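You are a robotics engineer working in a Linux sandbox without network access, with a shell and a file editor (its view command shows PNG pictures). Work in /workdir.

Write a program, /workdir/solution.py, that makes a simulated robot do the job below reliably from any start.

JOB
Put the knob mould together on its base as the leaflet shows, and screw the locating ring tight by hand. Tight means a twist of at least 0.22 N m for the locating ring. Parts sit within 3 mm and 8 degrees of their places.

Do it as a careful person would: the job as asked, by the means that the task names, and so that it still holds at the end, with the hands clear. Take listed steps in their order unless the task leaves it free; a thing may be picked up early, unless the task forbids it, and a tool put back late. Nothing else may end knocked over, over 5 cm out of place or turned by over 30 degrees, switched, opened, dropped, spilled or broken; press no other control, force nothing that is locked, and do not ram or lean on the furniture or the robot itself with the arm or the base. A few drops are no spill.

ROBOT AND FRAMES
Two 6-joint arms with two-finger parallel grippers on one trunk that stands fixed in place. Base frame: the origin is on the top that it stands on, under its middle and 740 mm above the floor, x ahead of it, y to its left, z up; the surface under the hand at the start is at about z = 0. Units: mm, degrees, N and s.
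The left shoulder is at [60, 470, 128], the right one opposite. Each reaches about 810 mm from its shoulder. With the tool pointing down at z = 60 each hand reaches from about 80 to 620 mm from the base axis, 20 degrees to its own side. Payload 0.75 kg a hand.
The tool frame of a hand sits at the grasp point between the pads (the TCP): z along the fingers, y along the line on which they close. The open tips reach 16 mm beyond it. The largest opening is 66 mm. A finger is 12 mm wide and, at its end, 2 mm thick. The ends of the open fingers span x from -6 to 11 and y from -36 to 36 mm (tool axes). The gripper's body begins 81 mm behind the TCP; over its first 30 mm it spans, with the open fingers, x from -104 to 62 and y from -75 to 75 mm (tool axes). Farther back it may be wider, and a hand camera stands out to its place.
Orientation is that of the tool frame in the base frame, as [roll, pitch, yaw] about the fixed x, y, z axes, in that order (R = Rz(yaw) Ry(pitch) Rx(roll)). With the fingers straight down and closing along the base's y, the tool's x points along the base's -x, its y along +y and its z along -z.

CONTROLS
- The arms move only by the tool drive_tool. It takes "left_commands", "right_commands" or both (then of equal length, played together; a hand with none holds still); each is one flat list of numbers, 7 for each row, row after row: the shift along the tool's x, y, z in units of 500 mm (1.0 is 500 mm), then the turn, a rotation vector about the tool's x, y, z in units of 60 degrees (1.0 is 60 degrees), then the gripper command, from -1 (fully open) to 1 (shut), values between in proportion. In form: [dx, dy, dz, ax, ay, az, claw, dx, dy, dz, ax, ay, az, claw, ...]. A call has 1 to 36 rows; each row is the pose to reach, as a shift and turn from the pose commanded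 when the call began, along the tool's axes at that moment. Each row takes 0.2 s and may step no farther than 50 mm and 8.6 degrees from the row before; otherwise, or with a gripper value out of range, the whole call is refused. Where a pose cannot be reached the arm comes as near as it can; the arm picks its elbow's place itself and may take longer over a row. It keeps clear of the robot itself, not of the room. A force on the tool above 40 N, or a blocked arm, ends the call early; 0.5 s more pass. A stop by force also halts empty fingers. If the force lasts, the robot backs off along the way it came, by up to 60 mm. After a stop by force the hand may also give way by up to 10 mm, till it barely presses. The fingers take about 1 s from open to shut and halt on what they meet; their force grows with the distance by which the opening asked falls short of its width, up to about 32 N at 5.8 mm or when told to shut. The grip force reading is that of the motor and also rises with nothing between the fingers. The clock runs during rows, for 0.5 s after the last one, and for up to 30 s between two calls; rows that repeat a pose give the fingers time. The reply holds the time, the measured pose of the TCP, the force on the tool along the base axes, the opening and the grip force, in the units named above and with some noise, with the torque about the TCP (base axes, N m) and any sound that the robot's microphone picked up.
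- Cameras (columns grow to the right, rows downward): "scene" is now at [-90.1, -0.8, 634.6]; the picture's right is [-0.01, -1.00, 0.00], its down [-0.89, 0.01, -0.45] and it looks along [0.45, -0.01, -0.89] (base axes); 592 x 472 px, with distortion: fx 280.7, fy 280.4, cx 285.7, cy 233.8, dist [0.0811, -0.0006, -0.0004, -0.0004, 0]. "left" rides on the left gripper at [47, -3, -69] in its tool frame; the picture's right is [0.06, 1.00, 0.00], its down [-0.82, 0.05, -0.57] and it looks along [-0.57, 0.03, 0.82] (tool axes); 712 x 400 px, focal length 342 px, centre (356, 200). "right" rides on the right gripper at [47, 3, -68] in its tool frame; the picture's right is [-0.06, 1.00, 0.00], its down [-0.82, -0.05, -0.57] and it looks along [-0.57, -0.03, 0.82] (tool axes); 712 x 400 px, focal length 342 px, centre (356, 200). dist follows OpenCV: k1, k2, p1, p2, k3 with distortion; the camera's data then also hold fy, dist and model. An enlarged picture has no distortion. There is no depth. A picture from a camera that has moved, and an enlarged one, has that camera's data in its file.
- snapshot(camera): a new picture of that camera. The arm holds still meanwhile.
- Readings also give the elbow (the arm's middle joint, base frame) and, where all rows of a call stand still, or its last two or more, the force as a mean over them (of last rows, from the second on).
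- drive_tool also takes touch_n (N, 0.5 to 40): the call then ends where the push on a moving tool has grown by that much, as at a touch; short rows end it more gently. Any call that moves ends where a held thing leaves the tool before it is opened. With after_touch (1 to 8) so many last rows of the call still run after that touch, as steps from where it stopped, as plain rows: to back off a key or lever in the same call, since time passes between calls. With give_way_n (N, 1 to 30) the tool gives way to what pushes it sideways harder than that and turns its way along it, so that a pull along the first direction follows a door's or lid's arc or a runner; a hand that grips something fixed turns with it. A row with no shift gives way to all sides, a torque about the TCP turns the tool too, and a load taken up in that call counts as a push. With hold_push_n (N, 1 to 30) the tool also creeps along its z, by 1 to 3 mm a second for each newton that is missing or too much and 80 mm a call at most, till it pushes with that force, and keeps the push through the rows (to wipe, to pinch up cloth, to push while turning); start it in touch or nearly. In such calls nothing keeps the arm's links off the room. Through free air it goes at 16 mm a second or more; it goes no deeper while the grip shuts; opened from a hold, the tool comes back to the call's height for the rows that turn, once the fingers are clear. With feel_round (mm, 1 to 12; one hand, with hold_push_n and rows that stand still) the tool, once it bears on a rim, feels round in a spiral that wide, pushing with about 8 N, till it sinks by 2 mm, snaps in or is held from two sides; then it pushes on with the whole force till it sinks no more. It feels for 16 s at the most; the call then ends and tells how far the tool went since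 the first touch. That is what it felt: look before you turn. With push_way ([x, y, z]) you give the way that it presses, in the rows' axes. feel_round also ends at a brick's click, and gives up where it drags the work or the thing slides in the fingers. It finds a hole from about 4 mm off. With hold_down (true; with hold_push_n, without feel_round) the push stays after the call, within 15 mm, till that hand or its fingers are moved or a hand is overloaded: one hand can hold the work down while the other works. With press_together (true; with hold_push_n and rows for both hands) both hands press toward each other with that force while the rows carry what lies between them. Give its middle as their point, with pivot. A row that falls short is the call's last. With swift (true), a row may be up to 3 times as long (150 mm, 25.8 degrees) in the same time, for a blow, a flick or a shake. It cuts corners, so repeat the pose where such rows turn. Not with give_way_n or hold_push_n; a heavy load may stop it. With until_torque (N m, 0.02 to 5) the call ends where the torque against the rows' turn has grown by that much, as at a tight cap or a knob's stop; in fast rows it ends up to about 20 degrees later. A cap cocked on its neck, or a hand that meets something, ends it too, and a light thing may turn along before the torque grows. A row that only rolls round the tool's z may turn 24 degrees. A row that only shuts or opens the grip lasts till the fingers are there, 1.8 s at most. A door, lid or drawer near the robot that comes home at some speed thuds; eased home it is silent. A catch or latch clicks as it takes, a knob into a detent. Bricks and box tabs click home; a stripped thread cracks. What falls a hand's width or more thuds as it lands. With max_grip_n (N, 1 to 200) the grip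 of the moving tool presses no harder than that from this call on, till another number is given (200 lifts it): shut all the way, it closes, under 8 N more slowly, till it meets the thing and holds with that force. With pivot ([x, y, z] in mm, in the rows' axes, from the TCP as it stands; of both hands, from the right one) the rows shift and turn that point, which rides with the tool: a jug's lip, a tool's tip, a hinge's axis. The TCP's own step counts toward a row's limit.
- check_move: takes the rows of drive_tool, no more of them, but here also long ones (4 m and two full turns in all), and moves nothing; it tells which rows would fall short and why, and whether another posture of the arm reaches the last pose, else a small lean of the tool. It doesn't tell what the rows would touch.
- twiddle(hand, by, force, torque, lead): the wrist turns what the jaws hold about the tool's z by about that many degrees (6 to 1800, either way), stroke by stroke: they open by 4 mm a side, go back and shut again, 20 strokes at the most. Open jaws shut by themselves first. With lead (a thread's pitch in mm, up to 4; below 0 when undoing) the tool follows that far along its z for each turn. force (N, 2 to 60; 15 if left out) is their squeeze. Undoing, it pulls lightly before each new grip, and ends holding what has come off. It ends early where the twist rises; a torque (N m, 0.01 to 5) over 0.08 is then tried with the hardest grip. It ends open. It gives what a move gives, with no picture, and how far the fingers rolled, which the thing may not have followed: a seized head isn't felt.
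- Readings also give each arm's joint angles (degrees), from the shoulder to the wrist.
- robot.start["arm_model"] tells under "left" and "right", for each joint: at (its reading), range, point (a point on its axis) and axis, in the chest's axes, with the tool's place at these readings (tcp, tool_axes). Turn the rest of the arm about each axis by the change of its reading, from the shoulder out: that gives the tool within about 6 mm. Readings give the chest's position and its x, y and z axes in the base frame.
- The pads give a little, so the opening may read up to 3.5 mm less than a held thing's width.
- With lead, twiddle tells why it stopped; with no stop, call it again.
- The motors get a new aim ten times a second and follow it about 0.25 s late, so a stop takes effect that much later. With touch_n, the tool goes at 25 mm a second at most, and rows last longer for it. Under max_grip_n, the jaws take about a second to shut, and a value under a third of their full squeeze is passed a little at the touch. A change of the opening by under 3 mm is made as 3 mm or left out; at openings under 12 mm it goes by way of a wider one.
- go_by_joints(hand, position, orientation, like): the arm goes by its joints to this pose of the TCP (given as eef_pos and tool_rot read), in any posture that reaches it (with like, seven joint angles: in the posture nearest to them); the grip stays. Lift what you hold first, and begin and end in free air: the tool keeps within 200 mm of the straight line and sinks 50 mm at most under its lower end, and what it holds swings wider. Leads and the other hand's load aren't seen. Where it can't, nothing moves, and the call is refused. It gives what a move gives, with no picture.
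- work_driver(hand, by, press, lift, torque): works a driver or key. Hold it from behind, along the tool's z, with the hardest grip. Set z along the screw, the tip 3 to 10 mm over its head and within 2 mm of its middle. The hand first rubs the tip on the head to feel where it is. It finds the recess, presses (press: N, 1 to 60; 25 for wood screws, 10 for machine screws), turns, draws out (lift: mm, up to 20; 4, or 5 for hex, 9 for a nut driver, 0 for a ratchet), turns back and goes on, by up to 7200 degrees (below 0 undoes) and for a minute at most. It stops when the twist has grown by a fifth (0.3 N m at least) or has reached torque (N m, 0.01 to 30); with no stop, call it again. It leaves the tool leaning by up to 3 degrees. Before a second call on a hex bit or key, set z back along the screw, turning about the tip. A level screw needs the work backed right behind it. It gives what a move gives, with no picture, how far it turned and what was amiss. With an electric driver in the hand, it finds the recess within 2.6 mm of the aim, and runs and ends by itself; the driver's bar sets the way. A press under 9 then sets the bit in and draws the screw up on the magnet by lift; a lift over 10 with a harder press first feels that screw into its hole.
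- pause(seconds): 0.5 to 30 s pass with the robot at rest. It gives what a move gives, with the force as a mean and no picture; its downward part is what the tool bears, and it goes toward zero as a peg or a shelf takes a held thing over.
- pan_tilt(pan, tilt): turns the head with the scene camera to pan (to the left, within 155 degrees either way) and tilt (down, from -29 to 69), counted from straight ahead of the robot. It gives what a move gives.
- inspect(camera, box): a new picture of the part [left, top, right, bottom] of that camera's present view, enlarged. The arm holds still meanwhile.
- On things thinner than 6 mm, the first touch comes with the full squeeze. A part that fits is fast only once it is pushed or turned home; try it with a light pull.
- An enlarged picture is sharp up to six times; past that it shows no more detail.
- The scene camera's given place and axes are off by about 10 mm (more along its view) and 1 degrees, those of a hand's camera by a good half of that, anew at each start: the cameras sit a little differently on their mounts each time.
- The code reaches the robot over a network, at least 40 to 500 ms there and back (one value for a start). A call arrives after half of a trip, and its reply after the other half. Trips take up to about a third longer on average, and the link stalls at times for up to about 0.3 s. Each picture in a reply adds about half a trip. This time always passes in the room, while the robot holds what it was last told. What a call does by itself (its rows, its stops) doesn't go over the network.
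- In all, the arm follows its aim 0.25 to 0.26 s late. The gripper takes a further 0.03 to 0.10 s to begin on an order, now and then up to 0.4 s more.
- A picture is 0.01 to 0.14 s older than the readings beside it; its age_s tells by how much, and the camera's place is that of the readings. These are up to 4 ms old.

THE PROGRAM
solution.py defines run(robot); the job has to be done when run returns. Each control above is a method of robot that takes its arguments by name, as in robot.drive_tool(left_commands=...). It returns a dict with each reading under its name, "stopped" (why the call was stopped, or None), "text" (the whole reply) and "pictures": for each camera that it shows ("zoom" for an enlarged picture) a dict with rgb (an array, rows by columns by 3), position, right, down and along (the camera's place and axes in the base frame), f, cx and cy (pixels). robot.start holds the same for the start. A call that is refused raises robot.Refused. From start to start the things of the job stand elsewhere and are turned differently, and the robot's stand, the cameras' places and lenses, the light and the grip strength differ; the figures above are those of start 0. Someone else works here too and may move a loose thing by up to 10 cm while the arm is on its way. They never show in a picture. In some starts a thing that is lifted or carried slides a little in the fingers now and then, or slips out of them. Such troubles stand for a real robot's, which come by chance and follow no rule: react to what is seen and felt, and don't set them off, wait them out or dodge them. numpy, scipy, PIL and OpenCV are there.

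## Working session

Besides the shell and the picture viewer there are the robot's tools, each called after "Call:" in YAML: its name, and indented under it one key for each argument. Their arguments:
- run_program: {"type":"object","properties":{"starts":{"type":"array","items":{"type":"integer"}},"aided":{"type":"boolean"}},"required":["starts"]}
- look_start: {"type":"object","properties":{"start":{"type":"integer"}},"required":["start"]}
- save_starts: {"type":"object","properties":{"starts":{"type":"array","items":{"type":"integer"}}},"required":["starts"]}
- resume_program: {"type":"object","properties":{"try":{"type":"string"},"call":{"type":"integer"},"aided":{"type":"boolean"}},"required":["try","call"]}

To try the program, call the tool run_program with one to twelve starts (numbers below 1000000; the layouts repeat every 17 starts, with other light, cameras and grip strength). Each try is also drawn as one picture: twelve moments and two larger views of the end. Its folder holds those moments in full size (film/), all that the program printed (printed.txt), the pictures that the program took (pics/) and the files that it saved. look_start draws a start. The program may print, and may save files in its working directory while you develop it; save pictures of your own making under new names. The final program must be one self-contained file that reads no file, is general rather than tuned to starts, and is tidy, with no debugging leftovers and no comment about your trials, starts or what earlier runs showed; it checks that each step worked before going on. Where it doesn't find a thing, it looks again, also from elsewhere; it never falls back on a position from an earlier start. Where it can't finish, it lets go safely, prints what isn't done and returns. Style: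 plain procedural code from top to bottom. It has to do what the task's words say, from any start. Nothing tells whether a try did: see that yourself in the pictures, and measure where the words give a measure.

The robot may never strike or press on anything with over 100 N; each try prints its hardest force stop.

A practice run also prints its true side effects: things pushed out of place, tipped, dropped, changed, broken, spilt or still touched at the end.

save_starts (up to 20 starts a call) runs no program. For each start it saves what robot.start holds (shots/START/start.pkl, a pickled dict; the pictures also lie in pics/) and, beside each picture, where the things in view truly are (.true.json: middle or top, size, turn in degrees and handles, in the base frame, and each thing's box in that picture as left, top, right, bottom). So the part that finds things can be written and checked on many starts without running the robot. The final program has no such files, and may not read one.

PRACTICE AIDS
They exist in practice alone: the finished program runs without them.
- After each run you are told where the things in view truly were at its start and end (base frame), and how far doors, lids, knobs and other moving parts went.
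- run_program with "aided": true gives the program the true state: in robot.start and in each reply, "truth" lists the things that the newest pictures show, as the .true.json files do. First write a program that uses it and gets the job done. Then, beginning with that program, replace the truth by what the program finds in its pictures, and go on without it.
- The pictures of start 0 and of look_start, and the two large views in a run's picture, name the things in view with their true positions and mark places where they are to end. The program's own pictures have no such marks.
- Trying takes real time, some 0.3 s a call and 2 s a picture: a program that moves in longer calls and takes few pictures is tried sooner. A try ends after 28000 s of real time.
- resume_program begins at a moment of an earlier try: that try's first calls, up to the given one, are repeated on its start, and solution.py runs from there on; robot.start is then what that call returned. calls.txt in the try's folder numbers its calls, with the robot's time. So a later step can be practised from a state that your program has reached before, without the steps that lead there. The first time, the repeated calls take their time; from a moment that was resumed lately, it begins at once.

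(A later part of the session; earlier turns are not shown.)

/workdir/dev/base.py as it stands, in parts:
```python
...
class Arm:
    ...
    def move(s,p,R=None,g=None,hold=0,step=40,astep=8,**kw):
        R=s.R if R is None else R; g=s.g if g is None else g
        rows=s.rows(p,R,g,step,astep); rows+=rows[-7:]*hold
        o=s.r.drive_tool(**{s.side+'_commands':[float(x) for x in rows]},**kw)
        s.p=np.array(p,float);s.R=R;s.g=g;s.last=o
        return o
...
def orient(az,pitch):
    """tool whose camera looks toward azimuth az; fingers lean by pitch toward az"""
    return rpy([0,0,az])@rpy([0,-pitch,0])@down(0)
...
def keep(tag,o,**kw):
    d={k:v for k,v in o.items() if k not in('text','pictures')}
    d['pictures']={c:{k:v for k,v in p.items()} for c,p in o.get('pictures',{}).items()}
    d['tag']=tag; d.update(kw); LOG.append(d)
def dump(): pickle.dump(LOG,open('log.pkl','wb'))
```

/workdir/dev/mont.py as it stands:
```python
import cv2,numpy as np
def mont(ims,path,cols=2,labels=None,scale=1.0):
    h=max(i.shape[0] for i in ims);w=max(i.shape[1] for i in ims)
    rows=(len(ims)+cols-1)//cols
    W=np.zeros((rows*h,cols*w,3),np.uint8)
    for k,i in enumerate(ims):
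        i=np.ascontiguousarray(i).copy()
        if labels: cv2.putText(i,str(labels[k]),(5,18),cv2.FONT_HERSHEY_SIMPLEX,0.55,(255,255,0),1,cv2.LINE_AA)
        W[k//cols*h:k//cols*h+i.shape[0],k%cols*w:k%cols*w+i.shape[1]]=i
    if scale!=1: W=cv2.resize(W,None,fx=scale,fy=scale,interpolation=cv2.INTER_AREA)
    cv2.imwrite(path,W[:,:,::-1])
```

View /tmp/a.png

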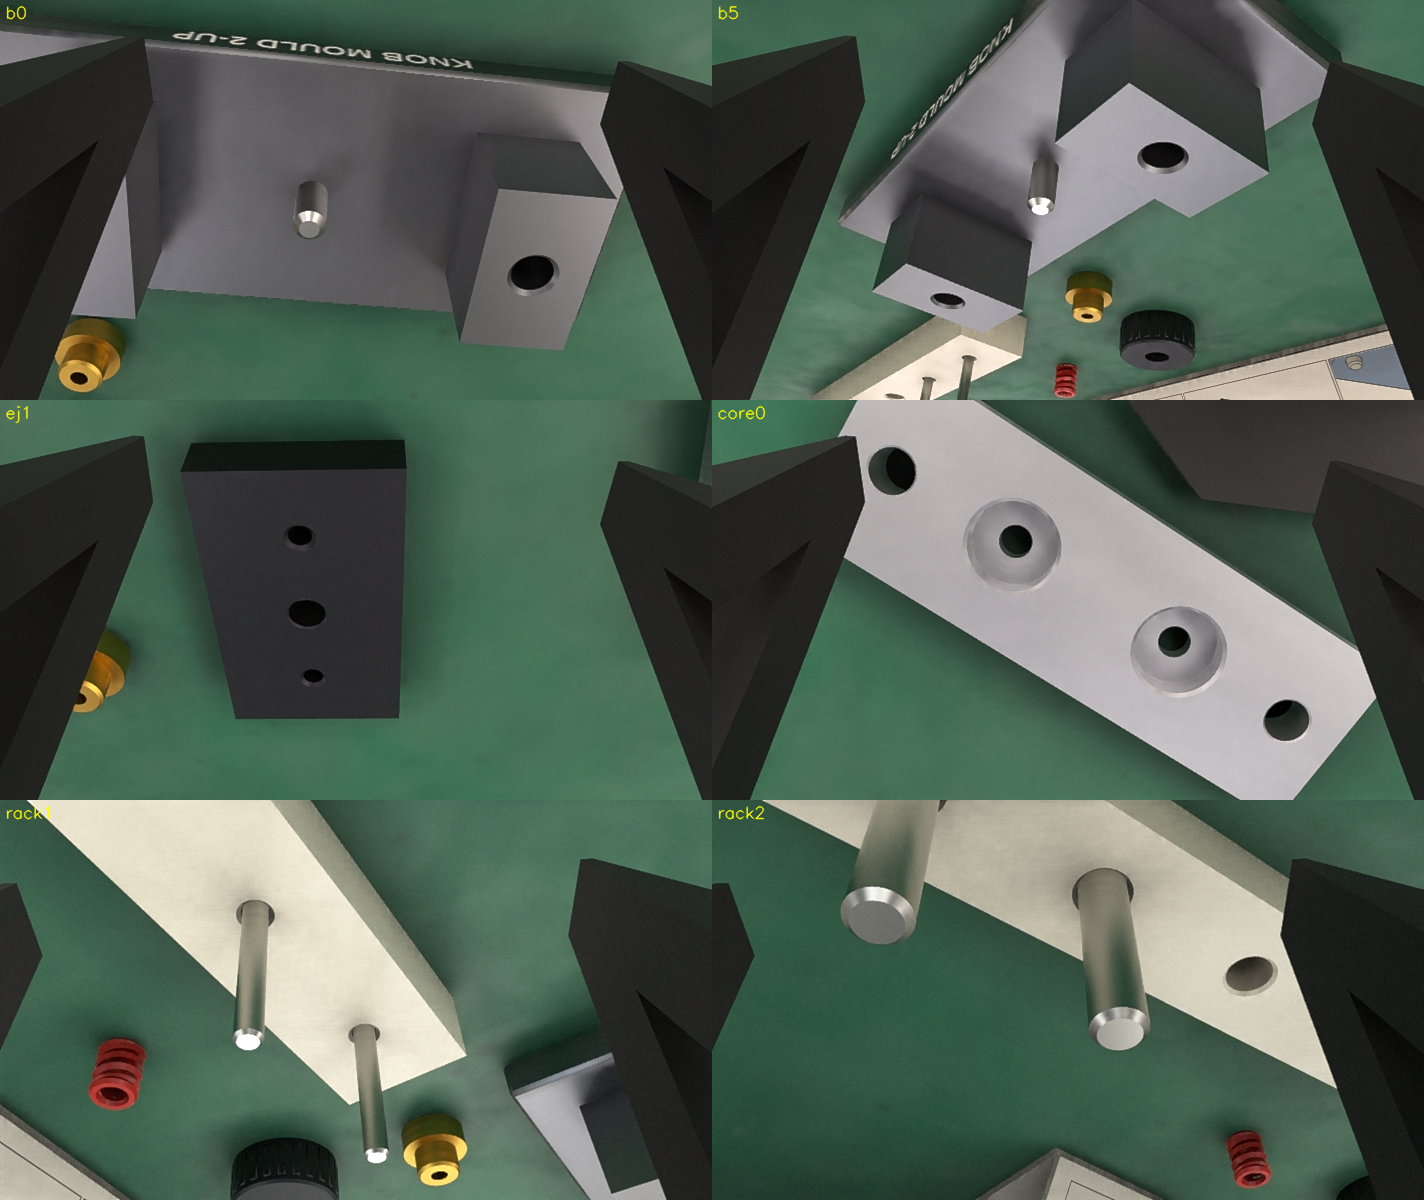

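```bash
cd /workdir; cat > dev/vis0.py <<'E'
import numpy as np, cv2, math
from scipy.spatial.transform import Rotation as Rot
from scipy.ndimage import map_coordinates
def pose(R=np.eye(3),p=(0,0,0)):
    T=np.eye(4);T[:3,:3]=R;T[:3,3]=p;return T
def inv(T): return pose(T[:3,:3].T,-T[:3,:3].T@T[:3,3])
def twist(v): return pose(Rot.from_rotvec(v[3:]).as_matrix(),v[:3])
def untwist(T): return np.r_[T[:3,3],Rot.from_matrix(T[:3,:3]).as_rotvec()]
def apply(T,P): return np.asarray(P)@T[:3,:3].T+T[:3,3]
def rpy(a): return Rot.from_euler('xyz',a,degrees=True).as_matrix()
def camT(p): 
    R=np.c_[p['right'],p['down'],p['along']];U,_,V=np.linalg.svd(R);return pose(U@V,p['position'])
def project(pic,Pc): return np.c_[Pc[:,0]/Pc[:,2]*pic['f']+pic['cx'],Pc[:,1]/Pc[:,2]*pic['f']+pic['cy']]-0.5
def seg(a,b,n):
    a=np.array(a,float);b=np.array(b,float);t=(np.arange(n)+1)/(n+1)
    return a+t[:,None]*(b-a),np.tile((b-a)/np.linalg.norm(b-a),(n,1))
def circ(x,y,z,r,n):
    a=np.arange(n)*2*np.pi/n
    return np.c_[x+r*np.cos(a),y+r*np.sin(a),np.full(n,z)],np.c_[-np.sin(a),np.cos(a),0*a]
def edges(model,eye):
    out=[]
    for m in model:
        if m[0]=='box':
            x0,x1,y0,y1,z0,z1=m[1:7]
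            for z in(z0,z1):
                for y in(y0,y1): out.append(seg([x0,y,z],[x1,y,z],20))
                for x in(x0,x1): out.append(seg([x,y0,z],[x,y1,z],20))
            for x in(x0,x1):
                for y in(y0,y1): out.append(seg([x,y,z0],[x,y,z1],8))
        elif m[0]=='line': out.append(seg(m[1],m[2],20))
        elif m[0]=='rim': out.append(circ(*m[1:5],24))
        elif m[0]=='cyl':
            x,y,r,z0,z1=m[1:6]
            d=eye[:2]-[x,y];a=math.atan2(d[1],d[0]);b=math.acos(min(1,r/np.linalg.norm(d)))
            for s in(a+b,a-b): out.append(seg([x+r*math.cos(s),y+r*math.sin(s),z0],[x+r*math.cos(s),y+r*math.sin(s),z1],12))
    ids=np.concatenate([np.full(len(o[0]),i) for i,o in enumerate(out)])
    return np.vstack([o[0] for o in out]),np.vstack([o[1] for o in out]),ids
def hidden(model,eye,P,eps=0.25):
    D=P-eye;h=np.zeros(len(P),bool)
    with np.errstate(all='ignore'):
      for m in model:
        if m[0] in('box','solid'):
            lo=np.array(m[1:7:2])+eps;hi=np.array(m[2:7:2])-eps
            a=(lo-eye)/D;b=(hi-eye)/D
            t0=np.minimum(a,b).max(1);t1=np.maximum(a,b).min(1)
        elif m[0]=='cyl':
            x,y,r,z0,z1=m[1:6];e=eye[:2]-[x,y]
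            A=(D[:,:2]**2).sum(1);B=D[:,:2]@e;C=e@e-(r-eps)**2;s=np.sqrt(B*B-A*C)
            a=(z0+eps-eye[2])/D[:,2];b=(z1-eps-eye[2])/D[:,2]
            t0=np.maximum((-B-s)/A,np.minimum(a,b));t1=np.minimum((-B+s)/A,np.maximum(a,b))
        else: continue
        h|=(t0<t1)&(t0<1)&(t1>0)
    return h
def prep(pic):
    if 'img' not in pic: pic['img']=cv2.GaussianBlur(np.sqrt(pic['rgb'].astype(np.float32)+4)*8,(0,0),0.7)
    return pic['img']
def profile(pic,uv,n,R):
    img=prep(pic);s=np.arange(-R-1,R+1.01,0.5);t=np.c_[-n[:,1],n[:,0]]
    acc=0
    for k in(-2,-1,0,1,2):
        X=(uv[:,0]+k*t[:,0])[:,None]+n[:,0,None]*s;Y=(uv[:,1]+k*t[:,1])[:,None]+n[:,1,None]*s
        acc=acc+cv2.remap(img,X.astype(np.float32),Y.astype(np.float32),cv2.INTER_CUBIC,borderMode=cv2.BORDER_REPLICATE)/5
    g=np.linalg.norm(acc[:,2:]-acc[:,:-2],axis=2)
    return s[1:-1],g
def peaks(s,g,sig,gmin=2.0):
    pk=(g[:,1:-1]>=g[:,:-2])&(g[:,1:-1]>g[:,2:])&(g[:,1:-1]>gmin)
    sc=np.where(pk,np.minimum(g[:,1:-1],15)**0.7*np.exp(-0.5*(s[1:-1]/sig)**2),0)
    j=sc.argmax(1)+1;i=np.arange(len(g));a,b,c=g[i,j-1],g[i,j],g[i,j+1]
    off=s[j]+0.5*np.clip(0.5*(a-c)/np.minimum(a-2*b+c,-1e-6),-1,1)
    return off,sc.max(1)>0,b
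def fingermask(pic,full):
    return None
def visible(pic,Tco,model,mask=None):
    eye=inv(Tco)[:3,3];P,T,ids=edges(model,eye)
    Pc=apply(Tco,P);uv=project(pic,Pc);h,w=pic['rgb'].shape[:2]
    d=project(pic,apply(Tco,P+0.1*T))-uv;L=np.linalg.norm(d,axis=1)
    ok=~hidden(model,eye,P)&(Pc[:,2]>10)&(uv[:,0]>3)&(uv[:,0]<w-4)&(uv[:,1]>3)&(uv[:,1]<h-4)&(L*Pc[:,2]/pic['f']>0.02)
    if mask is not None:
        q=np.clip((Pc[:,:2]/Pc[:,2:]*342.1+[356,200]).astype(int),0,[711,399]);ok&=~mask[q[:,1],q[:,0]]
    n=np.c_[d[:,1],-d[:,0]]/np.maximum(L,1e-9)[:,None]
    return ok,P,uv,n,ids
def fit(pics,Tco,model,mask=None,radii=(12,8,5,3,2,2)):
    for R in radii:
        rows=[]
        for pic in pics:
            ok,P,uv,n,ids=visible(pic,Tco,model,mask);P,uv,n=P[ok],uv[ok],n[ok]
            if not len(P): continue
            z=pic['f']/342.1
            s,g=profile(pic,uv,n,int(R*z**0.5)+1);off,good,st=peaks(s,g,R*z**0.5*0.7)
            rows.append((pic,P[good],uv[good]+off[good,None]*n[good],n[good],z))
        for it in range(5):
            J=[];r=[]
            for pic,P,q,n,z in rows:
                Pc=apply(Tco,P);e=((q-project(pic,Pc))*n).sum(1)
                a=np.c_[n*pic['f']/Pc[:,2:],-(n*Pc[:,:2]).sum(1)*pic['f']/Pc[:,2]**2]
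                J.append(np.c_[a,np.cross(Pc,a)]/z**0.5);r.append(e/z**0.5)
            J=np.vstack(J);r=np.concatenate(r);c=max(0.4,R*0.25);w=1/(1+(r/c)**2)**2
            dx=np.linalg.solve((J.T*w)@J+np.diag([1e-3]*3+[1]*3),(J.T*w)@r);Tco=twist(dx)@Tco
    return Tco,np.mean(abs(r)<0.7),len(r)
def coarse(pic,Tco,model,mask,sh=60,rots=range(-6,7,2),scales=(0.94,1,1.06)):
    img=prep(pic);gx=cv2.Sobel(img,-1,1,0)/8;gy=cv2.Sobel(img,-1,0,1)/8
    maps=[]
    for k in range(8):
        a=k*np.pi/8;m=np.minimum(np.linalg.norm(gx*np.cos(a)+gy*np.sin(a),axis=2),4)
        if mask is not None: m[mask]=1
        m=cv2.GaussianBlur(cv2.dilate(m,np.ones((3,3))),(0,0),1.5)
        maps.append(cv2.copyMakeBorder(m,sh,sh,sh,sh,cv2.BORDER_CONSTANT,value=1))
    best=(-1,)
    for ro in rots:
      for sc in scales:
        T=Tco.copy();c=T[:3,3].copy();T[:3,:3]=Rot.from_rotvec(c/np.linalg.norm(c)*np.radians(ro)).as_matrix()@T[:3,:3];T[:3,3]=c*sc
        ok,P,uv,n,ids=visible(pic,T,model);acc=np.zeros((2*sh+1,2*sh+1),np.float32)
        for (u,v),m in zip(uv[ok].round().astype(int),n[ok]):
            acc+=maps[int(round(math.atan2(m[1],m[0])/np.pi*8))%8][v:v+2*sh+1,u:u+2*sh+1]
        acc/=ok.sum();j=np.unravel_index(acc.argmax(),acc.shape)
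        if acc[j]>best[0]: best=(acc[j],T,j[1]-sh,j[0]-sh)
    _,T,du,dv=best;c=T[:3,3];c2=c+np.array([du,dv,0])*c[2]/pic['f']
    return pose(Rot.align_vectors([c2],[c])[0].as_matrix())@T
def draw(pic,Tco,model,mask=None,k=1):
    ok,P,uv,n,ids=visible(pic,Tco,model,mask);im=cv2.resize(pic['rgb'],None,fx=k,fy=k,interpolation=cv2.INTER_CUBIC)
    for u,v in uv[ok]: cv2.circle(im,(int(((u+.5)*k-.5)*16),int(((v+.5)*k-.5)*16)),12,(255,0,255),-1,cv2.LINE_AA,4)
    return im
E
cat > dev/t1.py <<'E'
import pickle,sys
sys.path.insert(0,'/workdir/dev')
from mont import mont
from vis0 import *
L=pickle.load(open('/workdir/runs/003_start0/log.pkl','rb'))
M={}
for s in('left','right'):
    st=np.array([d['pictures'][s]['rgb'] for d in L if d.get('side')==s]).max(3)
    M[s]=cv2.dilate((np.percentile(st,80,axis=0)<70).astype(np.uint8),np.ones((7,7)))>0
base=[('box',-45,45,-100,100,0,12),('box',-27,27,48,80,12,48),('box',-27,27,-80,-48,12,48),('rim',0,64,48,7.5),('rim',0,-64,48,7.5),('cyl',0,0,5,12,32)]
W=pose(p=[240,10,0]);ims=[];res=[]
for d in L:
    if d['tag'][0] in'bB' and d['tag'][1].isdigit():
        s=d['side'];pic=d['pictures'][s];T0=inv(camT(pic))@W
        T=coarse(pic,T0,base,M[s]);T,q,n=fit([pic,d['pictures']['zoom']],T,base,M[s])
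        e=untwist(T0@inv(T));print(d['tag'],round(q,2),n,e[:3].round(1),np.degrees(e[3:]).round(2));ims.append(draw(pic,T,base,M[s]));res.append((d,T))
pickle.dump((res,M),open('/tmp/res.pkl','wb'))
mont(ims[:6],'/tmp/a.png',2)
E
python3 dev/t1.py
```

```text
b0 0.72 578 [-1.1 13.5 -6.3] [ 4.53  1.68 -3.01]
b1 0.55 469 [  2.8   1.2 -11.5] [ 1.23 -0.95 -3.74]
b2 0.77 682 [ 0.7  7.6 -8.2] [ 2.69 -0.8  -5.01]
b3 0.72 534 [-3.1  2.7 -9.4] [-0.69 -0.96 -5.03]
b4 0.81 653 [-3.2  5.6 -8.4] [-1.86  1.49 -5.37]
b5 0.74 827 [-1.   6.2 -7.9] [ 1.7   1.17 -6.11]
b6 0.79 679 [-5.4  0.5 -8. ] [-2.85 -0.17 -4.35]
b7 0.76 459 [ 1.8  3.1 -9.4] [ 1.04 -2.2  -2.73]
b8 0.77 619 [-2.3 16.8 -5.5] [ 4.49  2.62 -1.45]
b9 0.72 621 [ 0.  11.7 -1.7] [ 4.12  3.14 -2.23]
B0 0.74 663 [0.  7.  9.5] [ 2.73  0.2  -2.25]
B1 0.77 609 [-1.2  1.4  6.8] [ 2.44  1.57 -1.02]
B2 0.68 440 [ 2.3 -0.8  3.5] [ 1.7   2.44 -0.43]
B3 0.73 850 [ 1.2 -0.5  7.8] [1.65 0.98 0.16]
B4 0.67 784 [3.5 0.3 6.8] [1.46 1.68 0.03]
B5 0.78 633 [ 5.5 -3.2  4.8] [-0.03  2.26 -0.76]
```

View /tmp/a.png

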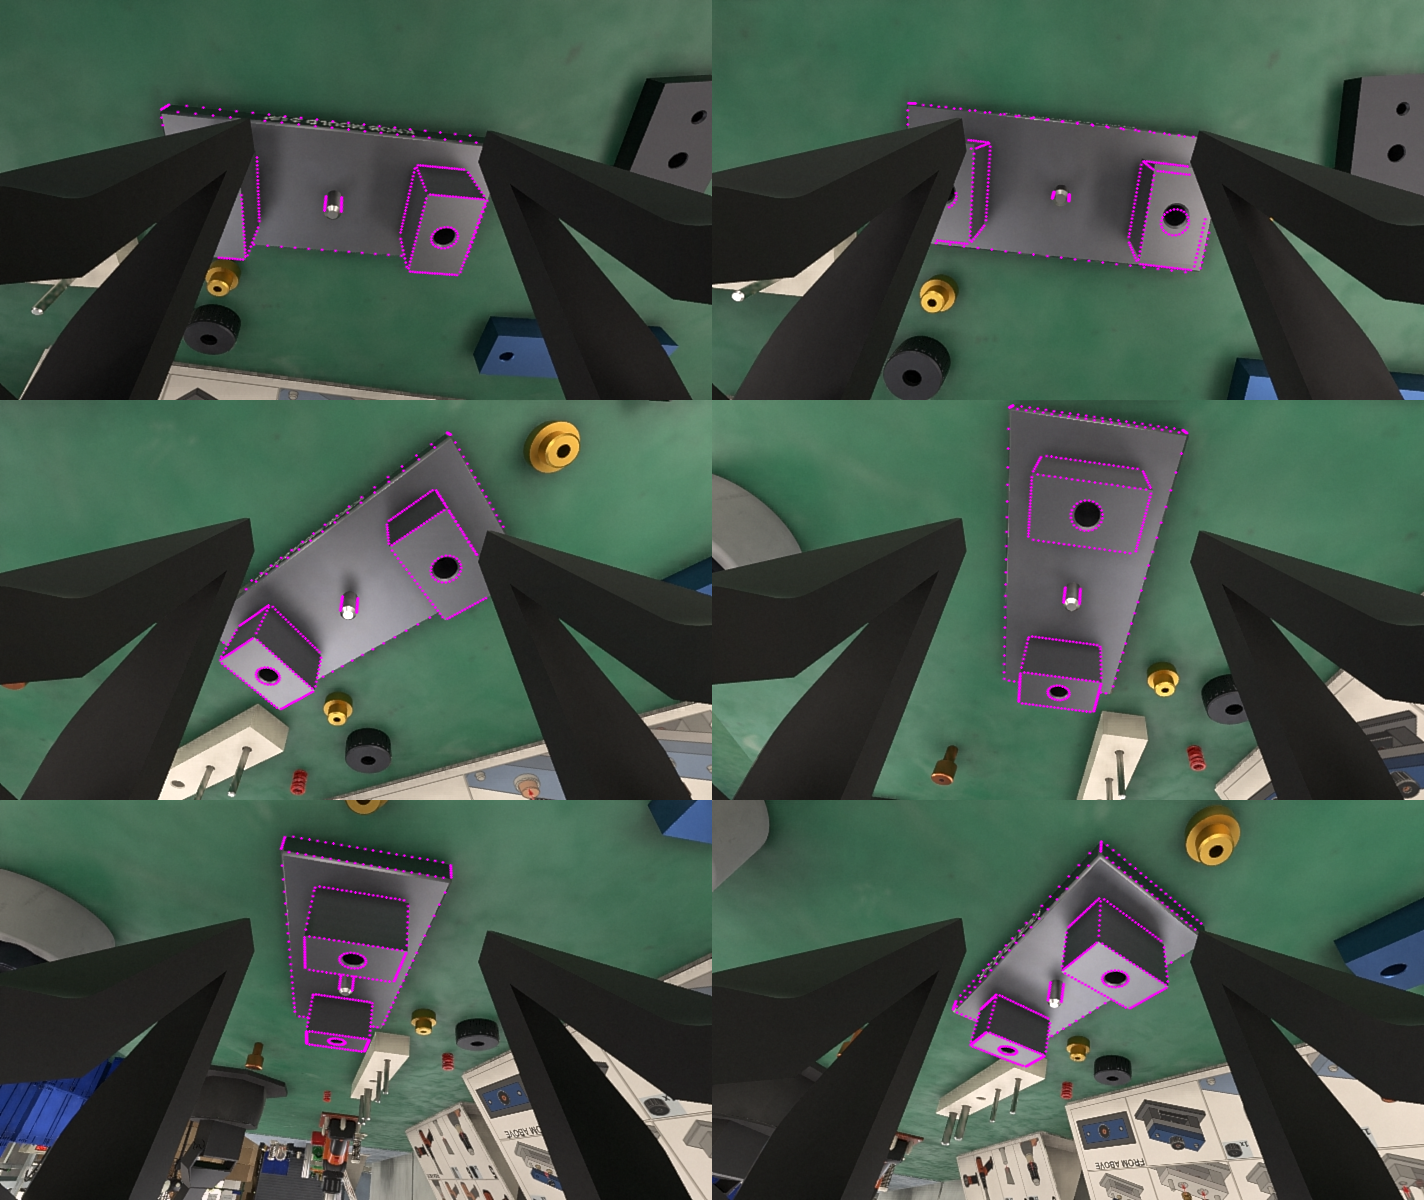

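```bash
cd /workdir; cat > dev/dimfit.py <<'E'
from vis0 import *
from scipy.optimize import least_squares
def dimfit(views,make,par,free,radii=(3,2,1.5,1.5),fixpose=False,verbose=True):
    """views: list of [pics,Tco,mask]"""
    par=dict(par)
    for R in radii:
        obs=[]
        for k,(pics,T,mask) in enumerate(views):
            for pic in pics:
                ok,P,uv,n,ids=visible(pic,T,make(par),mask);z=pic['f']/342.1
                if not ok.any(): continue
                s,g=profile(pic,uv[ok],n[ok],int(R*z**.5)+1);off,good,st=peaks(s,g,R*z**.5*.7)
                idx=np.where(ok)[0][good];obs.append((k,pic,idx,uv[idx]+off[good,None]*n[idx],n[idx],z,ids[idx]))
        def res(x):
            p=dict(par);p.update(zip(free,x[:len(free)]));m=make(p);out=[]
            for k,pic,idx,q,n,z,_ in obs:
                T=views[k][1] if fixpose else twist(x[len(free)+6*k:][:6]*[1,1,1,.01,.01,.01])@views[k][1]
                P=edges(m,inv(views[k][1])[:3,3])[0][idx]
                out.append(((q-project(pic,apply(T,P)))*n).sum(1)/z**.5)
            return np.concatenate(out)
        x=np.r_[[par[f] for f in free],np.zeros(0 if fixpose else 6*len(views))]
        r0=res(x);J=np.array([(res(x+1e-3*e)-r0)/1e-3 for e in np.eye(len(x))]).T;dx=0*x
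        for it in range(15):
            r=r0+J@dx;w=1/(1+(r/0.4)**2)**2;H=(J.T*w)@J+1e-3*np.eye(len(x));dx=-np.linalg.solve(H,(J.T*w)@r0)
        x=x+dx;par.update(zip(free,x[:len(free)]))
        if not fixpose:
            for k in range(len(views)): views[k][1]=twist(x[len(free)+6*k:][:6]*[1,1,1,.01,.01,.01])@views[k][1]
    if verbose: print({f:round(float(par[f]),2) for f in free},'med res',np.median(abs(r)).round(3),'mean',[np.round(x,2) for x in [np.mean(abs(r)<.7)]])
    return par
E
cat > dev/t2.py <<'E'
import pickle,sys
sys.path.insert(0,'/workdir/dev')
from mont import mont
from dimfit import *
res,M=pickle.load(open('/tmp/res.pkl','rb'))
res=[r for r in res if r[0]['tag']!='b1']
def make(p): return [('box',-p['w'],p['w'],-p['l'],p['l'],p['z0'],p['t']),('box',-p['bw'],p['bw'],p['b0'],p['b1'],p['t2'],p['h']),('box',-p['bw'],p['bw'],-p['b1'],-p['b0'],p['t2'],p['h']),('rim',0,p['hy'],p['h'],p['hr']),('rim',0,-p['hy'],p['h'],p['hr']),('rim',0,p['hy'],p['h2'],p['hr2']),('rim',0,-p['hy'],p['h2'],p['hr2']),('cyl',0,0,p['pr'],p['t2'],p['ph']-2),('rim',0,0,p['ph'],p['pt'])]
par=dict(w=45,l=100,z0=0,t=12,bw=27,b0=48,b1=80,t2=12,h=48,hy=64,hr=7.5,hr2=6.3,h2=46.8,pr=5,ph=35,pt=3)
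views=[[[d['pictures'][d['side']],d['pictures']['zoom']],T,M[d['side']]] for d,T in res]
par=dimfit(views,make,par,[k for k in par if k not in('h','b1')],radii=(4,3,2,1.5,1.5))
pickle.dump(([(d,v[1]) for (d,_),v in zip(res,views)],M),open('/tmp/res2.pkl','wb'))
mont([draw(views[k][0][1],views[k][1],make(par),views[k][2],2)[100:700,300:1300] for k in(0,4)],'/tmp/a.png',1)
E
python3 dev/t2.py
```

```text
{'w': 44.89, 'l': 99.95, 'z0': 1.15, 't': 12.26, 'bw': 27.04, 'b0': 47.9, 't2': 14.05, 'hy': 63.93, 'hr': 7.27, 'hr2': 6.3, 'h2': 46.8, 'pr': 5.0, 'ph': 34.08, 'pt': 2.97} med res 0.153 mean [np.float64(0.88)]
```

View /tmp/a.png

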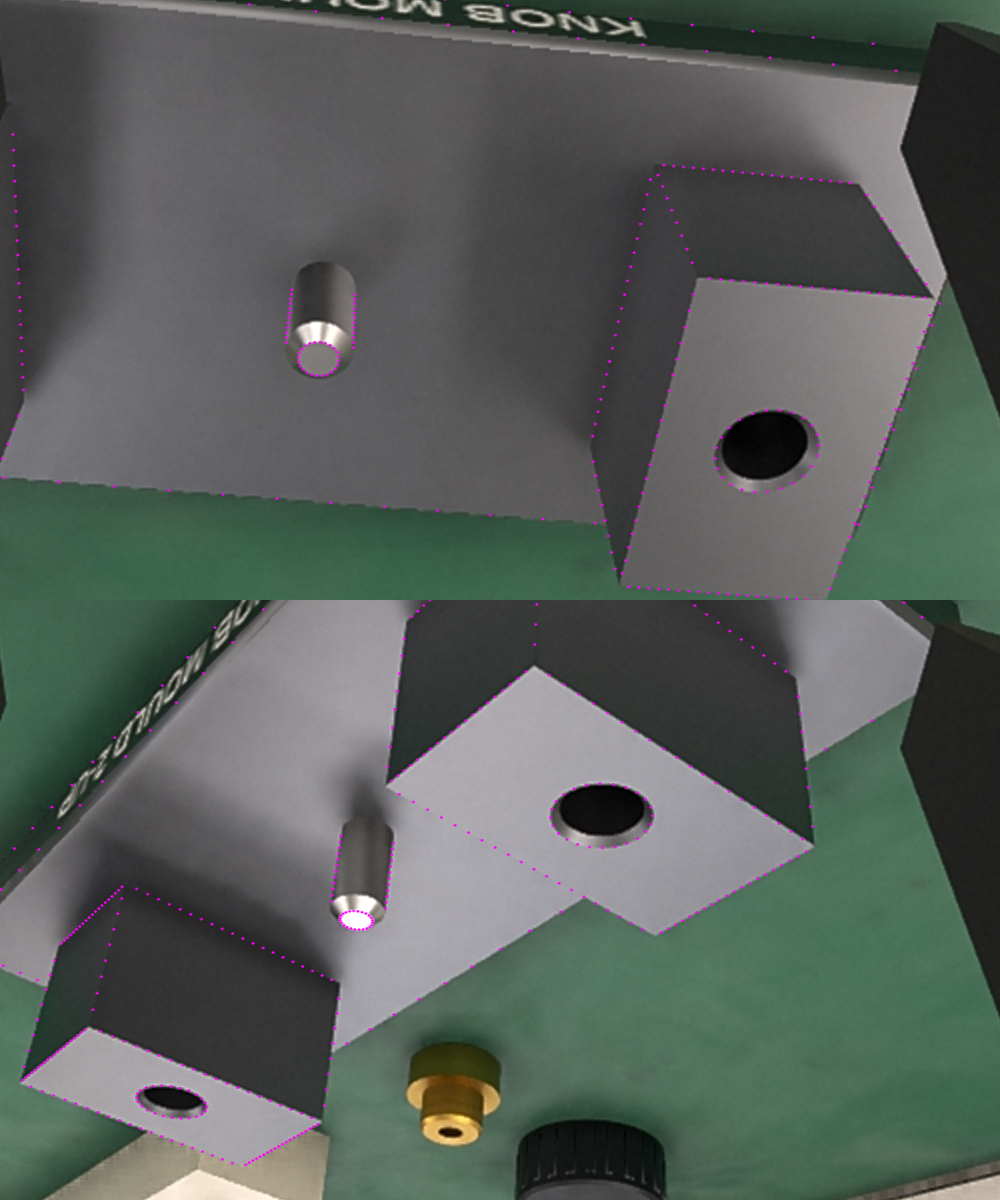

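```bash
cd /workdir; cat > dev/kin0.py <<'E'
from vis0 import *
IDX=[0,1,3,4,5,6]
def chain(start,side):
    m=start['arm_model'][side];c=np.array(start['chest position'])
    ax=np.array(m['axis'])[IDX];ax/=np.linalg.norm(ax,axis=1)[:,None]
    U,_,V=np.linalg.svd(np.array(m['tool_axes']).T)
    return dict(q0=np.radians(np.array(m['at'])[IDX]),pt=np.array(m['point'])[IDX]+c,ax=ax,T0=pose(U@V,np.array(m['tcp'])+c))
def fk(ch,q,full=False):
    T=np.eye(4);pts=[];axs=[]
    for p,a,d in zip(ch['pt'],ch['ax'],q-ch['q0']):
        pts.append(apply(T,p));axs.append(T[:3,:3]@a)
        R=Rot.from_rotvec(a*d).as_matrix();T=T@pose(R,p-R@p)
    T=T@ch['T0']
    return (T,np.array(pts),np.array(axs)) if full else T
def ik(ch,T,q):
    for i in range(20):
        F,p,a=fk(ch,q,True);J=np.r_[np.cross(a,F[:3,3]-p).T,a.T*200]
        e=np.r_[T[:3,3]-F[:3,3],200*Rot.from_matrix(T[:3,:3]@F[:3,:3].T).as_rotvec()]
        q=q+np.linalg.solve(J.T@J+1*np.eye(6),J.T@e)
    return q
def grav(ch,q):
    T,p,a=fk(ch,q,True)
    ms=[(1,(p[1]+p[2])/2,0.9),(2,(p[2]+p[3])/2,0.5),(3,(p[3]+p[4])/2,0.5),(4,(p[4]+p[5])/2,0.2),(5,apply(T,[-12,0,-85]),0.6)]
    tau=np.zeros(6)
    for k,c,m in ms:
        for j in range(k+1): tau[j]+=a[j]@np.cross((c-p[j])/1000,[0,0,-9.81*m])
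    return tau
E
cat > dev/t3.py <<'E'
import pickle,sys
sys.path.insert(0,'/workdir/dev')
from kin0 import *
from scipy.optimize import least_squares
np.set_printoptions(precision=2,suppress=True,linewidth=160)
res,M=pickle.load(open('/tmp/res2.pkl','rb'))
st=pickle.load(open('/workdir/shots/0/start.pkl','rb'))
for side in('left','right'):
    ch=chain(st,side);D=[]
    for d,T in res:
        if d['side']!=side: continue
        q=np.radians(np.array(d[side+'_joint angles'])[IDX]);Tr=pose(rpy(d[side+'_tool_rot']),d[side+'_eef_pos'])
        C=camT(d['pictures'][side]);mount=inv(Tr)@C
        print(d['tag'],untwist(inv(Tr)@fk(ch,q))[:3],mount[:3,3],np.degrees(untwist(mount)[3:]),grav(ch,q), np.degrees(ik(ch,pose(d['cR'],d['cp']),q)-q))
        D.append((q,C,mount,pose(p=[240,10,0])@inv(T)))
    mount=D[0][2]
    D=[(ik(ch,C@inv(mount),q),Ct) for q,C,_,Ct in D]
    for useg in(0,1):
        def r(x):
            o=[]
            for q,Ct in D:
                e=untwist(inv(fk(ch,q+np.radians(x[:6]+useg*x[12:18]*grav(ch,q)))@mount@twist(x[6:12]*[1,1,1,.01745,.01745,.01745]))@Ct);o+=[e[:3],np.degrees(e[3:])*3]
            return np.r_[np.concatenate(o),x*0.03]
        s=least_squares(r,np.zeros(18));print(side,s.x);print(s.fun[:-18].reshape(-1,6)/[1,1,1,3,3,3])
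E
python3 dev/t3.py
```

```text
b0 [ 0.18 -0.22  0.1 ] [ 47.35  -2.7  -68.35] [-28.08 -26.52  83.78] [ 0.    7.96  4.    0.07 -0.   -0.  ] [ 0.22 -0.9  -0.64  0.44  0.25  0.37]
b2 [-0.16  0.02  0.3 ] [ 47.25  -3.11 -68.38] [-28.14 -26.48  83.73] [ 0.    7.11  3.99  0.04  0.05 -0.  ] [ 0.   -1.24  0.43  0.42 -0.25 -0.55]
b3 [-0.3  -0.07  0.49] [ 47.06  -3.28 -68.36] [-28.14 -26.44  83.77] [ 0.    7.03  3.99 -0.02  0.05 -0.  ] [-0.22 -0.68 -0.32  0.47  0.34 -0.36]
b4 [-0.4   0.17  0.05] [ 47.04  -3.36 -68.23] [-28.08 -26.38  83.75] [ 0.    4.5   3.88 -0.22  0.24  0.  ] [ 0.08 -0.37 -0.22 -0.33  0.28  0.35]
b5 [-0.15  0.13 -0.13] [ 47.26  -3.01 -68.49] [-28.11 -26.43  83.73] [ 0.    4.49  4.02  0.08  0.32 -0.  ] [-0.35  1.09 -0.96  1.    0.59 -0.66]
b6 [-0.62  0.19 -0.1 ] [ 47.11  -3.22 -68.39] [-28.12 -26.43  83.74] [ 0.    7.41  4.05 -0.06  0.05 -0.  ] [-0.05  1.09 -0.42  0.05  0.15  0.01]
b7 [-0.48 -0.41  0.04] [ 47.08  -2.99 -68.4 ] [-28.17 -26.44  83.73] [ 0.    9.44  3.79 -0.03 -0.25 -0.  ] [ 0.03  1.02 -0.87  0.46  0.54  0.22]
b8 [ 0.27 -0.45 -0.42] [ 47.2   -2.66 -68.55] [-28.12 -26.53  83.73] [ 0.    8.77  4.02  0.07 -0.04 -0.  ] [ 0.07 -1.19 -0.07  0.34 -0.05  0.22]
b9 [ 0.09 -0.31  0.15] [ 47.36  -2.54 -68.68] [-28.07 -26.6   83.75] [ 0.    7.78  3.88  0.32 -0.06 -0.  ] [-0.25 -1.4   0.44  0.29 -0.43 -0.65]
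left [-1.72 -0.81  0.45  3.99  0.59  1.33 -1.97  3.83 -2.72  0.17 -0.36  0.12  0.    0.    0.    0.    0.    0.  ]
[[-0.3   0.29  0.36  0.11  0.16  0.1 ]
 [-0.32  0.28  0.09  0.06  0.06  0.05]
 [-0.48 -0.59 -0.01 -0.06  0.15  0.14]
 [ 0.86  0.03 -0.99 -0.05 -0.22 -0.14]
 [ 0.32  1.11 -0.5   0.1  -0.22 -0.23]
 [ 0.55 -0.52  0.04 -0.1  -0.17 -0.06]
 [-1.2  -1.71  1.36 -0.26  0.28  0.09]
 [ 0.42  0.56  0.26  0.11  0.    0.11]
 [ 0.14  0.55 -0.62  0.09 -0.06 -0.06]]
left [-1.73 -1.24  1.52  3.98  0.78  1.34 -1.99  3.2  -1.74  0.11 -0.37  0.12  0.    0.05 -0.3   0.79  0.72  2.79]
[[-0.36  0.34  0.32  0.12  0.17  0.12]
 [-0.38  0.3   0.3   0.1   0.08  0.07]
 [-0.46 -0.55  0.24 -0.02  0.14  0.13]
 [ 1.08 -0.36 -0.79 -0.07 -0.06 -0.28]
 [ 0.31  0.63 -0.06  0.08 -0.25 -0.18]
 [ 0.61 -0.51  0.29 -0.09 -0.17 -0.07]
 [-1.32 -1.23  0.41 -0.17  0.26  0.11]
 [ 0.41  0.72 -0.04  0.13 -0.01  0.1 ]
 [ 0.11  0.67 -0.68 -0.08 -0.15  0.01]]
B0 [-0.14 -0.26 -0.2 ] [ 46.45   3.6  -67.54] [-26.92 -28.6   90.32] [0.   8.3  4.06 0.07 0.02 0.  ] [-0.14  0.37 -0.45  0.35  0.19 -0.19]
B1 [ 0.33 -0.55 -0.19] [ 46.35   3.11 -67.57] [-26.88 -28.63  90.27] [ 0.    7.56  4.    0.04  0.04 -0.  ] [-0.21 -1.72  0.68  0.42 -0.83 -0.27]
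B2 [ 0.53 -0.31 -0.66] [ 46.37   2.12 -68.08] [-26.85 -28.58  90.34] [ 0.    7.49  4.01 -0.02  0.05  0.  ] [-0.31 -1.44  0.22  0.38 -0.14 -0.35]
B3 [ 0.15 -0.   -0.09] [ 46.68   2.36 -67.36] [-26.82 -28.66  90.23] [ 0.    4.12  3.83 -0.01  0.44 -0.  ] [ 0.01 -0.9   0.46  0.29 -0.7   0.05]
B4 [-0.47  0.19 -0.47] [ 46.98   2.54 -67.21] [-26.79 -28.66  90.21] [ 0.    2.5   3.39 -0.01  0.56 -0.  ] [  -1.04   -1.4    13.27  161.6    15.8  -162.39]
B5 [0.33 0.2  0.31] [ 46.54   1.73 -67.6 ] [-26.82 -28.57  90.25] [ 0.    8.36  4.05 -0.14  0.03  0.01] [ -1.73 -13.96  21.4    2.19 -14.64  -4.34]
right [-0.99 -0.22 -0.36  1.42  2.05  0.48  4.6  -0.72 11.29  0.36  2.02 -2.64  0.    0.    0.    0.    0.    0.  ]
[[-0.45  0.31  0.06  0.42 -0.03 -0.23]
 [-0.89 -0.54  0.49 -0.08  0.01 -0.16]
 [-0.93  1.14 -1.04  0.42 -0.11 -0.27]
 [-1.07 -0.81  0.28 -0.24  0.2   0.39]
 [ 4.01  0.78 -0.65 -0.28  0.23  0.62]
 [-0.66 -0.88  0.89 -0.24 -0.29 -0.35]]
right [-1.02 -1.16  0.35  1.52  2.37  0.47  4.61 -1.45 13.49  0.11  2.   -2.71  0.    0.1  -0.21  3.27  1.26 -5.63]
[[ 0.02  0.54 -0.31  0.32  0.05 -0.18]
 [-0.81 -0.38  0.48 -0.   -0.06 -0.23]
 [-1.05  1.32 -1.1   0.62 -0.11 -0.25]
 [-1.12 -1.63  0.84 -0.26  0.24  0.36]
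 [ 3.39  0.34 -0.66 -0.34  0.1   0.47]
 [-0.43 -0.2   0.76 -0.33 -0.21 -0.16]]
```

```bash
cd /workdir; cat dev/vis0.py dev/kin0.py dev/base.py | grep -v "^from vis0" > solution.py; cat >> solution.py <<'E'
def run(robot):
    np.set_printoptions(precision=2,suppress=True,linewidth=170)
    keep('start',robot.start)
    for side,p in (('left',[300,100,160]),('right',[260,-60,160])):
        A=Arm(robot,side);ch=chain(robot.start,side)
        az=-50 if side=='left' else 50
        o=robot.go_by_joints(hand=side,position=p,orientation=[180,0,180+az]);print(o['text'].split('\n')[:6] if side=='left' else '')
        A.p=np.array(p,float);A.R=orient(az,0)
        q=np.radians(np.array(o[side+'_joint angles'])[IDX]);qc0=ik(ch,pose(A.R,A.p),q)
        def rd(o,tag,qc):
            T=pose(rpy(o[side+'_tool_rot']),o[side+'_eef_pos']);qq=ik(ch,T,qc)
            print(tag,o['clock'],'q',np.degrees(qq-qc0),'c-q',np.degrees(qc-qq),'F',o[side+'_ft_force'],T[:3,3]-p)
        rd(o,'go',qc0)
        for k in range(3): rd(robot.pause(seconds=2),'pause',qc0)
        seq=[2,2.5,3,2.5,2,1.5,1,0.5,0,-0.5,0,0.5,1,1.5,2] if side=='left' else [2,1,0,-1,0,1,2]
        for s in seq:
            qc=qc0+np.radians(s*np.array([0.6,-1,-1,1,1,1]));T=fk(ch,qc)
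            rd(A.move(T[:3,3],T[:3,:3]),'%4.1f'%s,qc)
            rd(robot.pause(seconds=1),'    ',qc)
        A.move([200,200 if side=='left' else -200,120],orient(az,0))
        for g in(-1,-0.5,0,0.5,0.8,1):
            o=A.move(A.p,g=g,hold=5);o['pictures']=robot.snapshot(camera=side)['pictures'];keep('fing',o,side=side,g=g);print(g,o[side+'_width'],o[side+'_gripper_force'])
        A.move([250,300 if side=='left' else -300,200],g=-1)
    dump()
E
```

```text
(no output)
```

Call:
run_program:
  starts: [0]

```text
start 0: the program ran to its end; ended at 118 s after 80 calls; force stops 0; side effects: none; picture: runs/004_start0/film.png
truly, at the start (base frame, mm): ejector plate middle [193.0, 216.0, 7.0], turned 9.0 degrees; core plate middle [106.0, 329.0, 9.0], turned -161.0 degrees; cavity plate middle [382.0, 236.0, 14.0], turned -90.0 degrees; ejector pin middle [305.0, -155.0, 34.0], turned -90.0 degrees; guide pillar middle [305.0, -305.0, 37.0], turned -90.0 degrees; return spring middle [385.0, -171.0, 10.0], turned 83.0 degrees; core insert middle [233.0, 149.0, 10.0], turned -77.0 degrees; ejector pin middle [305.0, -205.0, 34.0], turned -90.0 degrees; guide pillar middle [305.0, -355.0, 37.0], turned -90.0 degrees; return spring middle [245.0, -460.0, 10.0], turned -128.0 degrees; core insert middle [323.0, -69.0, 10.0], turned -75.0 degrees; sprue bush middle [138.0, -226.0, 18.0], turned -146.0 degrees; locating ring middle [384.0, -82.0, 10.0], turned -32.0 degrees; mould base middle [240.0, 10.0, 24.0], turned -90.0 degrees; mould leaflet middle [553.0, -38.0, 133.0], turned -98.0 degrees
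truly, at the end (base frame, mm): ejector plate middle [193.0, 216.0, 7.0], turned 9.0 degrees; core plate middle [106.0, 329.0, 9.0], turned -161.0 degrees; cavity plate middle [382.0, 236.0, 14.0], turned -90.0 degrees; ejector pin middle [305.0, -155.0, 34.0], turned -90.0 degrees; guide pillar middle [305.0, -305.0, 37.0], turned -90.0 degrees; return spring middle [385.0, -171.0, 10.0], turned 83.0 degrees; core insert middle [233.0, 149.0, 10.0], turned -77.0 degrees; ejector pin middle [305.0, -205.0, 34.0], turned -90.0 degrees; guide pillar middle [305.0, -355.0, 37.0], turned -90.0 degrees; return spring middle [245.0, -460.0, 10.0], turned -128.0 degrees; core insert middle [323.0, -69.0, 10.0], turned -75.0 degrees; sprue bush middle [138.0, -226.0, 18.0], turned -146.0 degrees; locating ring middle [384.0, -82.0, 10.0], turned -32.0 degrees; mould base middle [240.0, 10.0, 24.0], turned -90.0 degrees; brown test plug middle [270.0, 636.0, 6.0], turned 0.0 degrees; red test plug middle [222.0, 636.0, 6.0], turned 0.0 degrees
5.1]
-1 66.0 0.1
-0.5 50.0 0.2
0 33.0 0.1
0.5 15.9 0.1
0.8 6.0 0.0
1 0.0 25.7

go 71.0 q [-0.18  0.17  0.74 -0.04  0.54  0.42] c-q [ 0.18 -0.17 -0.74  0.04 -0.54 -0.42] F [-4.9, -10.3, -2.2] [-0.7 -5.  -5.2]
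pause 73.8 q [-0.08  0.26  0.7  -0.11  0.2   0.43] c-q [ 0.08 -0.26 -0.7   0.11 -0.2  -0.43] F [-3.9, -7.9, -0.8] [-0.6 -3.5 -5.7]
pause 76.6 q [-0.05  0.32  0.56 -0.14  0.19  0.36] c-q [ 0.05 -0.32 -0.56  0.14 -0.19 -0.36] F [-3.6, -7.6, -1.2] [-0.4 -2.9 -5.4]
pause 79.4 q [-0.03  0.35  0.51 -0.16  0.11  0.39] c-q [ 0.03 -0.35 -0.51  0.16 -0.11 -0.39] F [-3.0, -6.4, -0.4] [-0.3 -2.4 -5.4]
 2.0 80.3 q [ 1.25 -0.03 -0.02  1.55  1.07  2.02] c-q [-0.05 -1.97 -1.98  0.45  0.93 -0.02] F [-1.5, 0.0, -6.4] [-15.4   3.2   0.5]
     82.1 q [ 1.29 -0.13 -0.12  1.62  1.14  1.96] c-q [-0.09 -1.87 -1.88  0.38  0.86  0.04] F [0.7, -0.6, -4.9] [-15.9   3.5   1.8]
 1.0 83.1 q [ 0.94 -0.12 -0.25  1.06  0.81  1.25] c-q [-0.34 -0.88 -0.75 -0.06  0.19 -0.25] F [2.7, 7.4, 3.4] [-10.9   3.1   2.3]
     84.9 q [ 0.95 -0.08 -0.24  0.94  0.68  1.27] c-q [-0.35 -0.92 -0.76  0.06  0.32 -0.27] F [2.0, 5.0, 3.6] [-10.4   3.3   1.9]
 0.0 85.8 q [ 0.22  0.06  0.27  0.17 -0.07  0.11] c-q [-0.22 -0.06 -0.27 -0.17  0.07 -0.11] F [0.0, 3.0, 5.9] [-2.5  0.3 -1.9]
     87.6 q [ 0.17  0.02  0.56  0.07 -0.29  0.06] c-q [-0.17 -0.02 -0.56 -0.07  0.29 -0.06] F [0.7, 2.1, 5.0] [-2.  -0.4 -3.1]
-1.0 88.6 q [-0.37  1.22  0.95 -0.71 -0.77 -0.79] c-q [-0.23 -0.22  0.05 -0.29 -0.23 -0.21] F [0.6, 2.4, 4.9] [  4.5  -3.  -14.6]
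     90.4 q [-0.42  1.27  1.15 -0.69 -0.93 -0.84] c-q [-0.18 -0.27 -0.15 -0.31 -0.07 -0.16] F [-0.2, 2.0, 5.2] [  4.7  -3.4 -16.1]
 0.0 91.3 q [ 0.    1.33  1.05 -0.24 -0.47  0.02] c-q [-0.   -1.33 -1.05  0.24  0.47 -0.02] F [-3.6, -6.9, -4.8] [ -0.2  -2.3 -16. ]
     93.1 q [ 0.01  1.32  0.91 -0.15 -0.34  0.02] c-q [-0.01 -1.32 -0.91  0.15  0.34 -0.02] F [-2.6, -5.8, -3.9] [ -0.5  -2.  -15.2]
 1.0 94.1 q [0.51 1.31 0.05 0.96 0.67 0.82] c-q [ 0.09 -2.31 -1.05  0.04  0.33  0.18] F [-0.3, -2.9, -5.7] [ -7.5   1.5 -10.6]
     95.9 q [ 0.52  1.29 -0.12  0.93  0.75  0.83] c-q [ 0.08 -2.29 -0.88  0.07  0.25  0.17] F [0.3, -0.7, -5.3] [-7.3  1.8 -9.6]
 2.0 96.8 q [ 0.99  0.39 -0.99  1.96  1.61  1.75] c-q [ 0.21 -2.39 -1.01  0.04  0.39  0.25] F [-1.0, -1.6, -6.8] [-13.9   5.    2.2]
     98.6 q [ 1.01  0.31 -1.11  2.03  1.69  1.77] c-q [ 0.19 -2.31 -0.89 -0.03  0.31  0.23] F [1.0, -1.2, -6.5] [-14.2   5.3   3.5]
-1 66.0 0.0
-0.5 50.0 0.0
0 33.0 0.0
0.5 15.9 0.1
0.8 6.0 0.0
1 0.0 24.6
```

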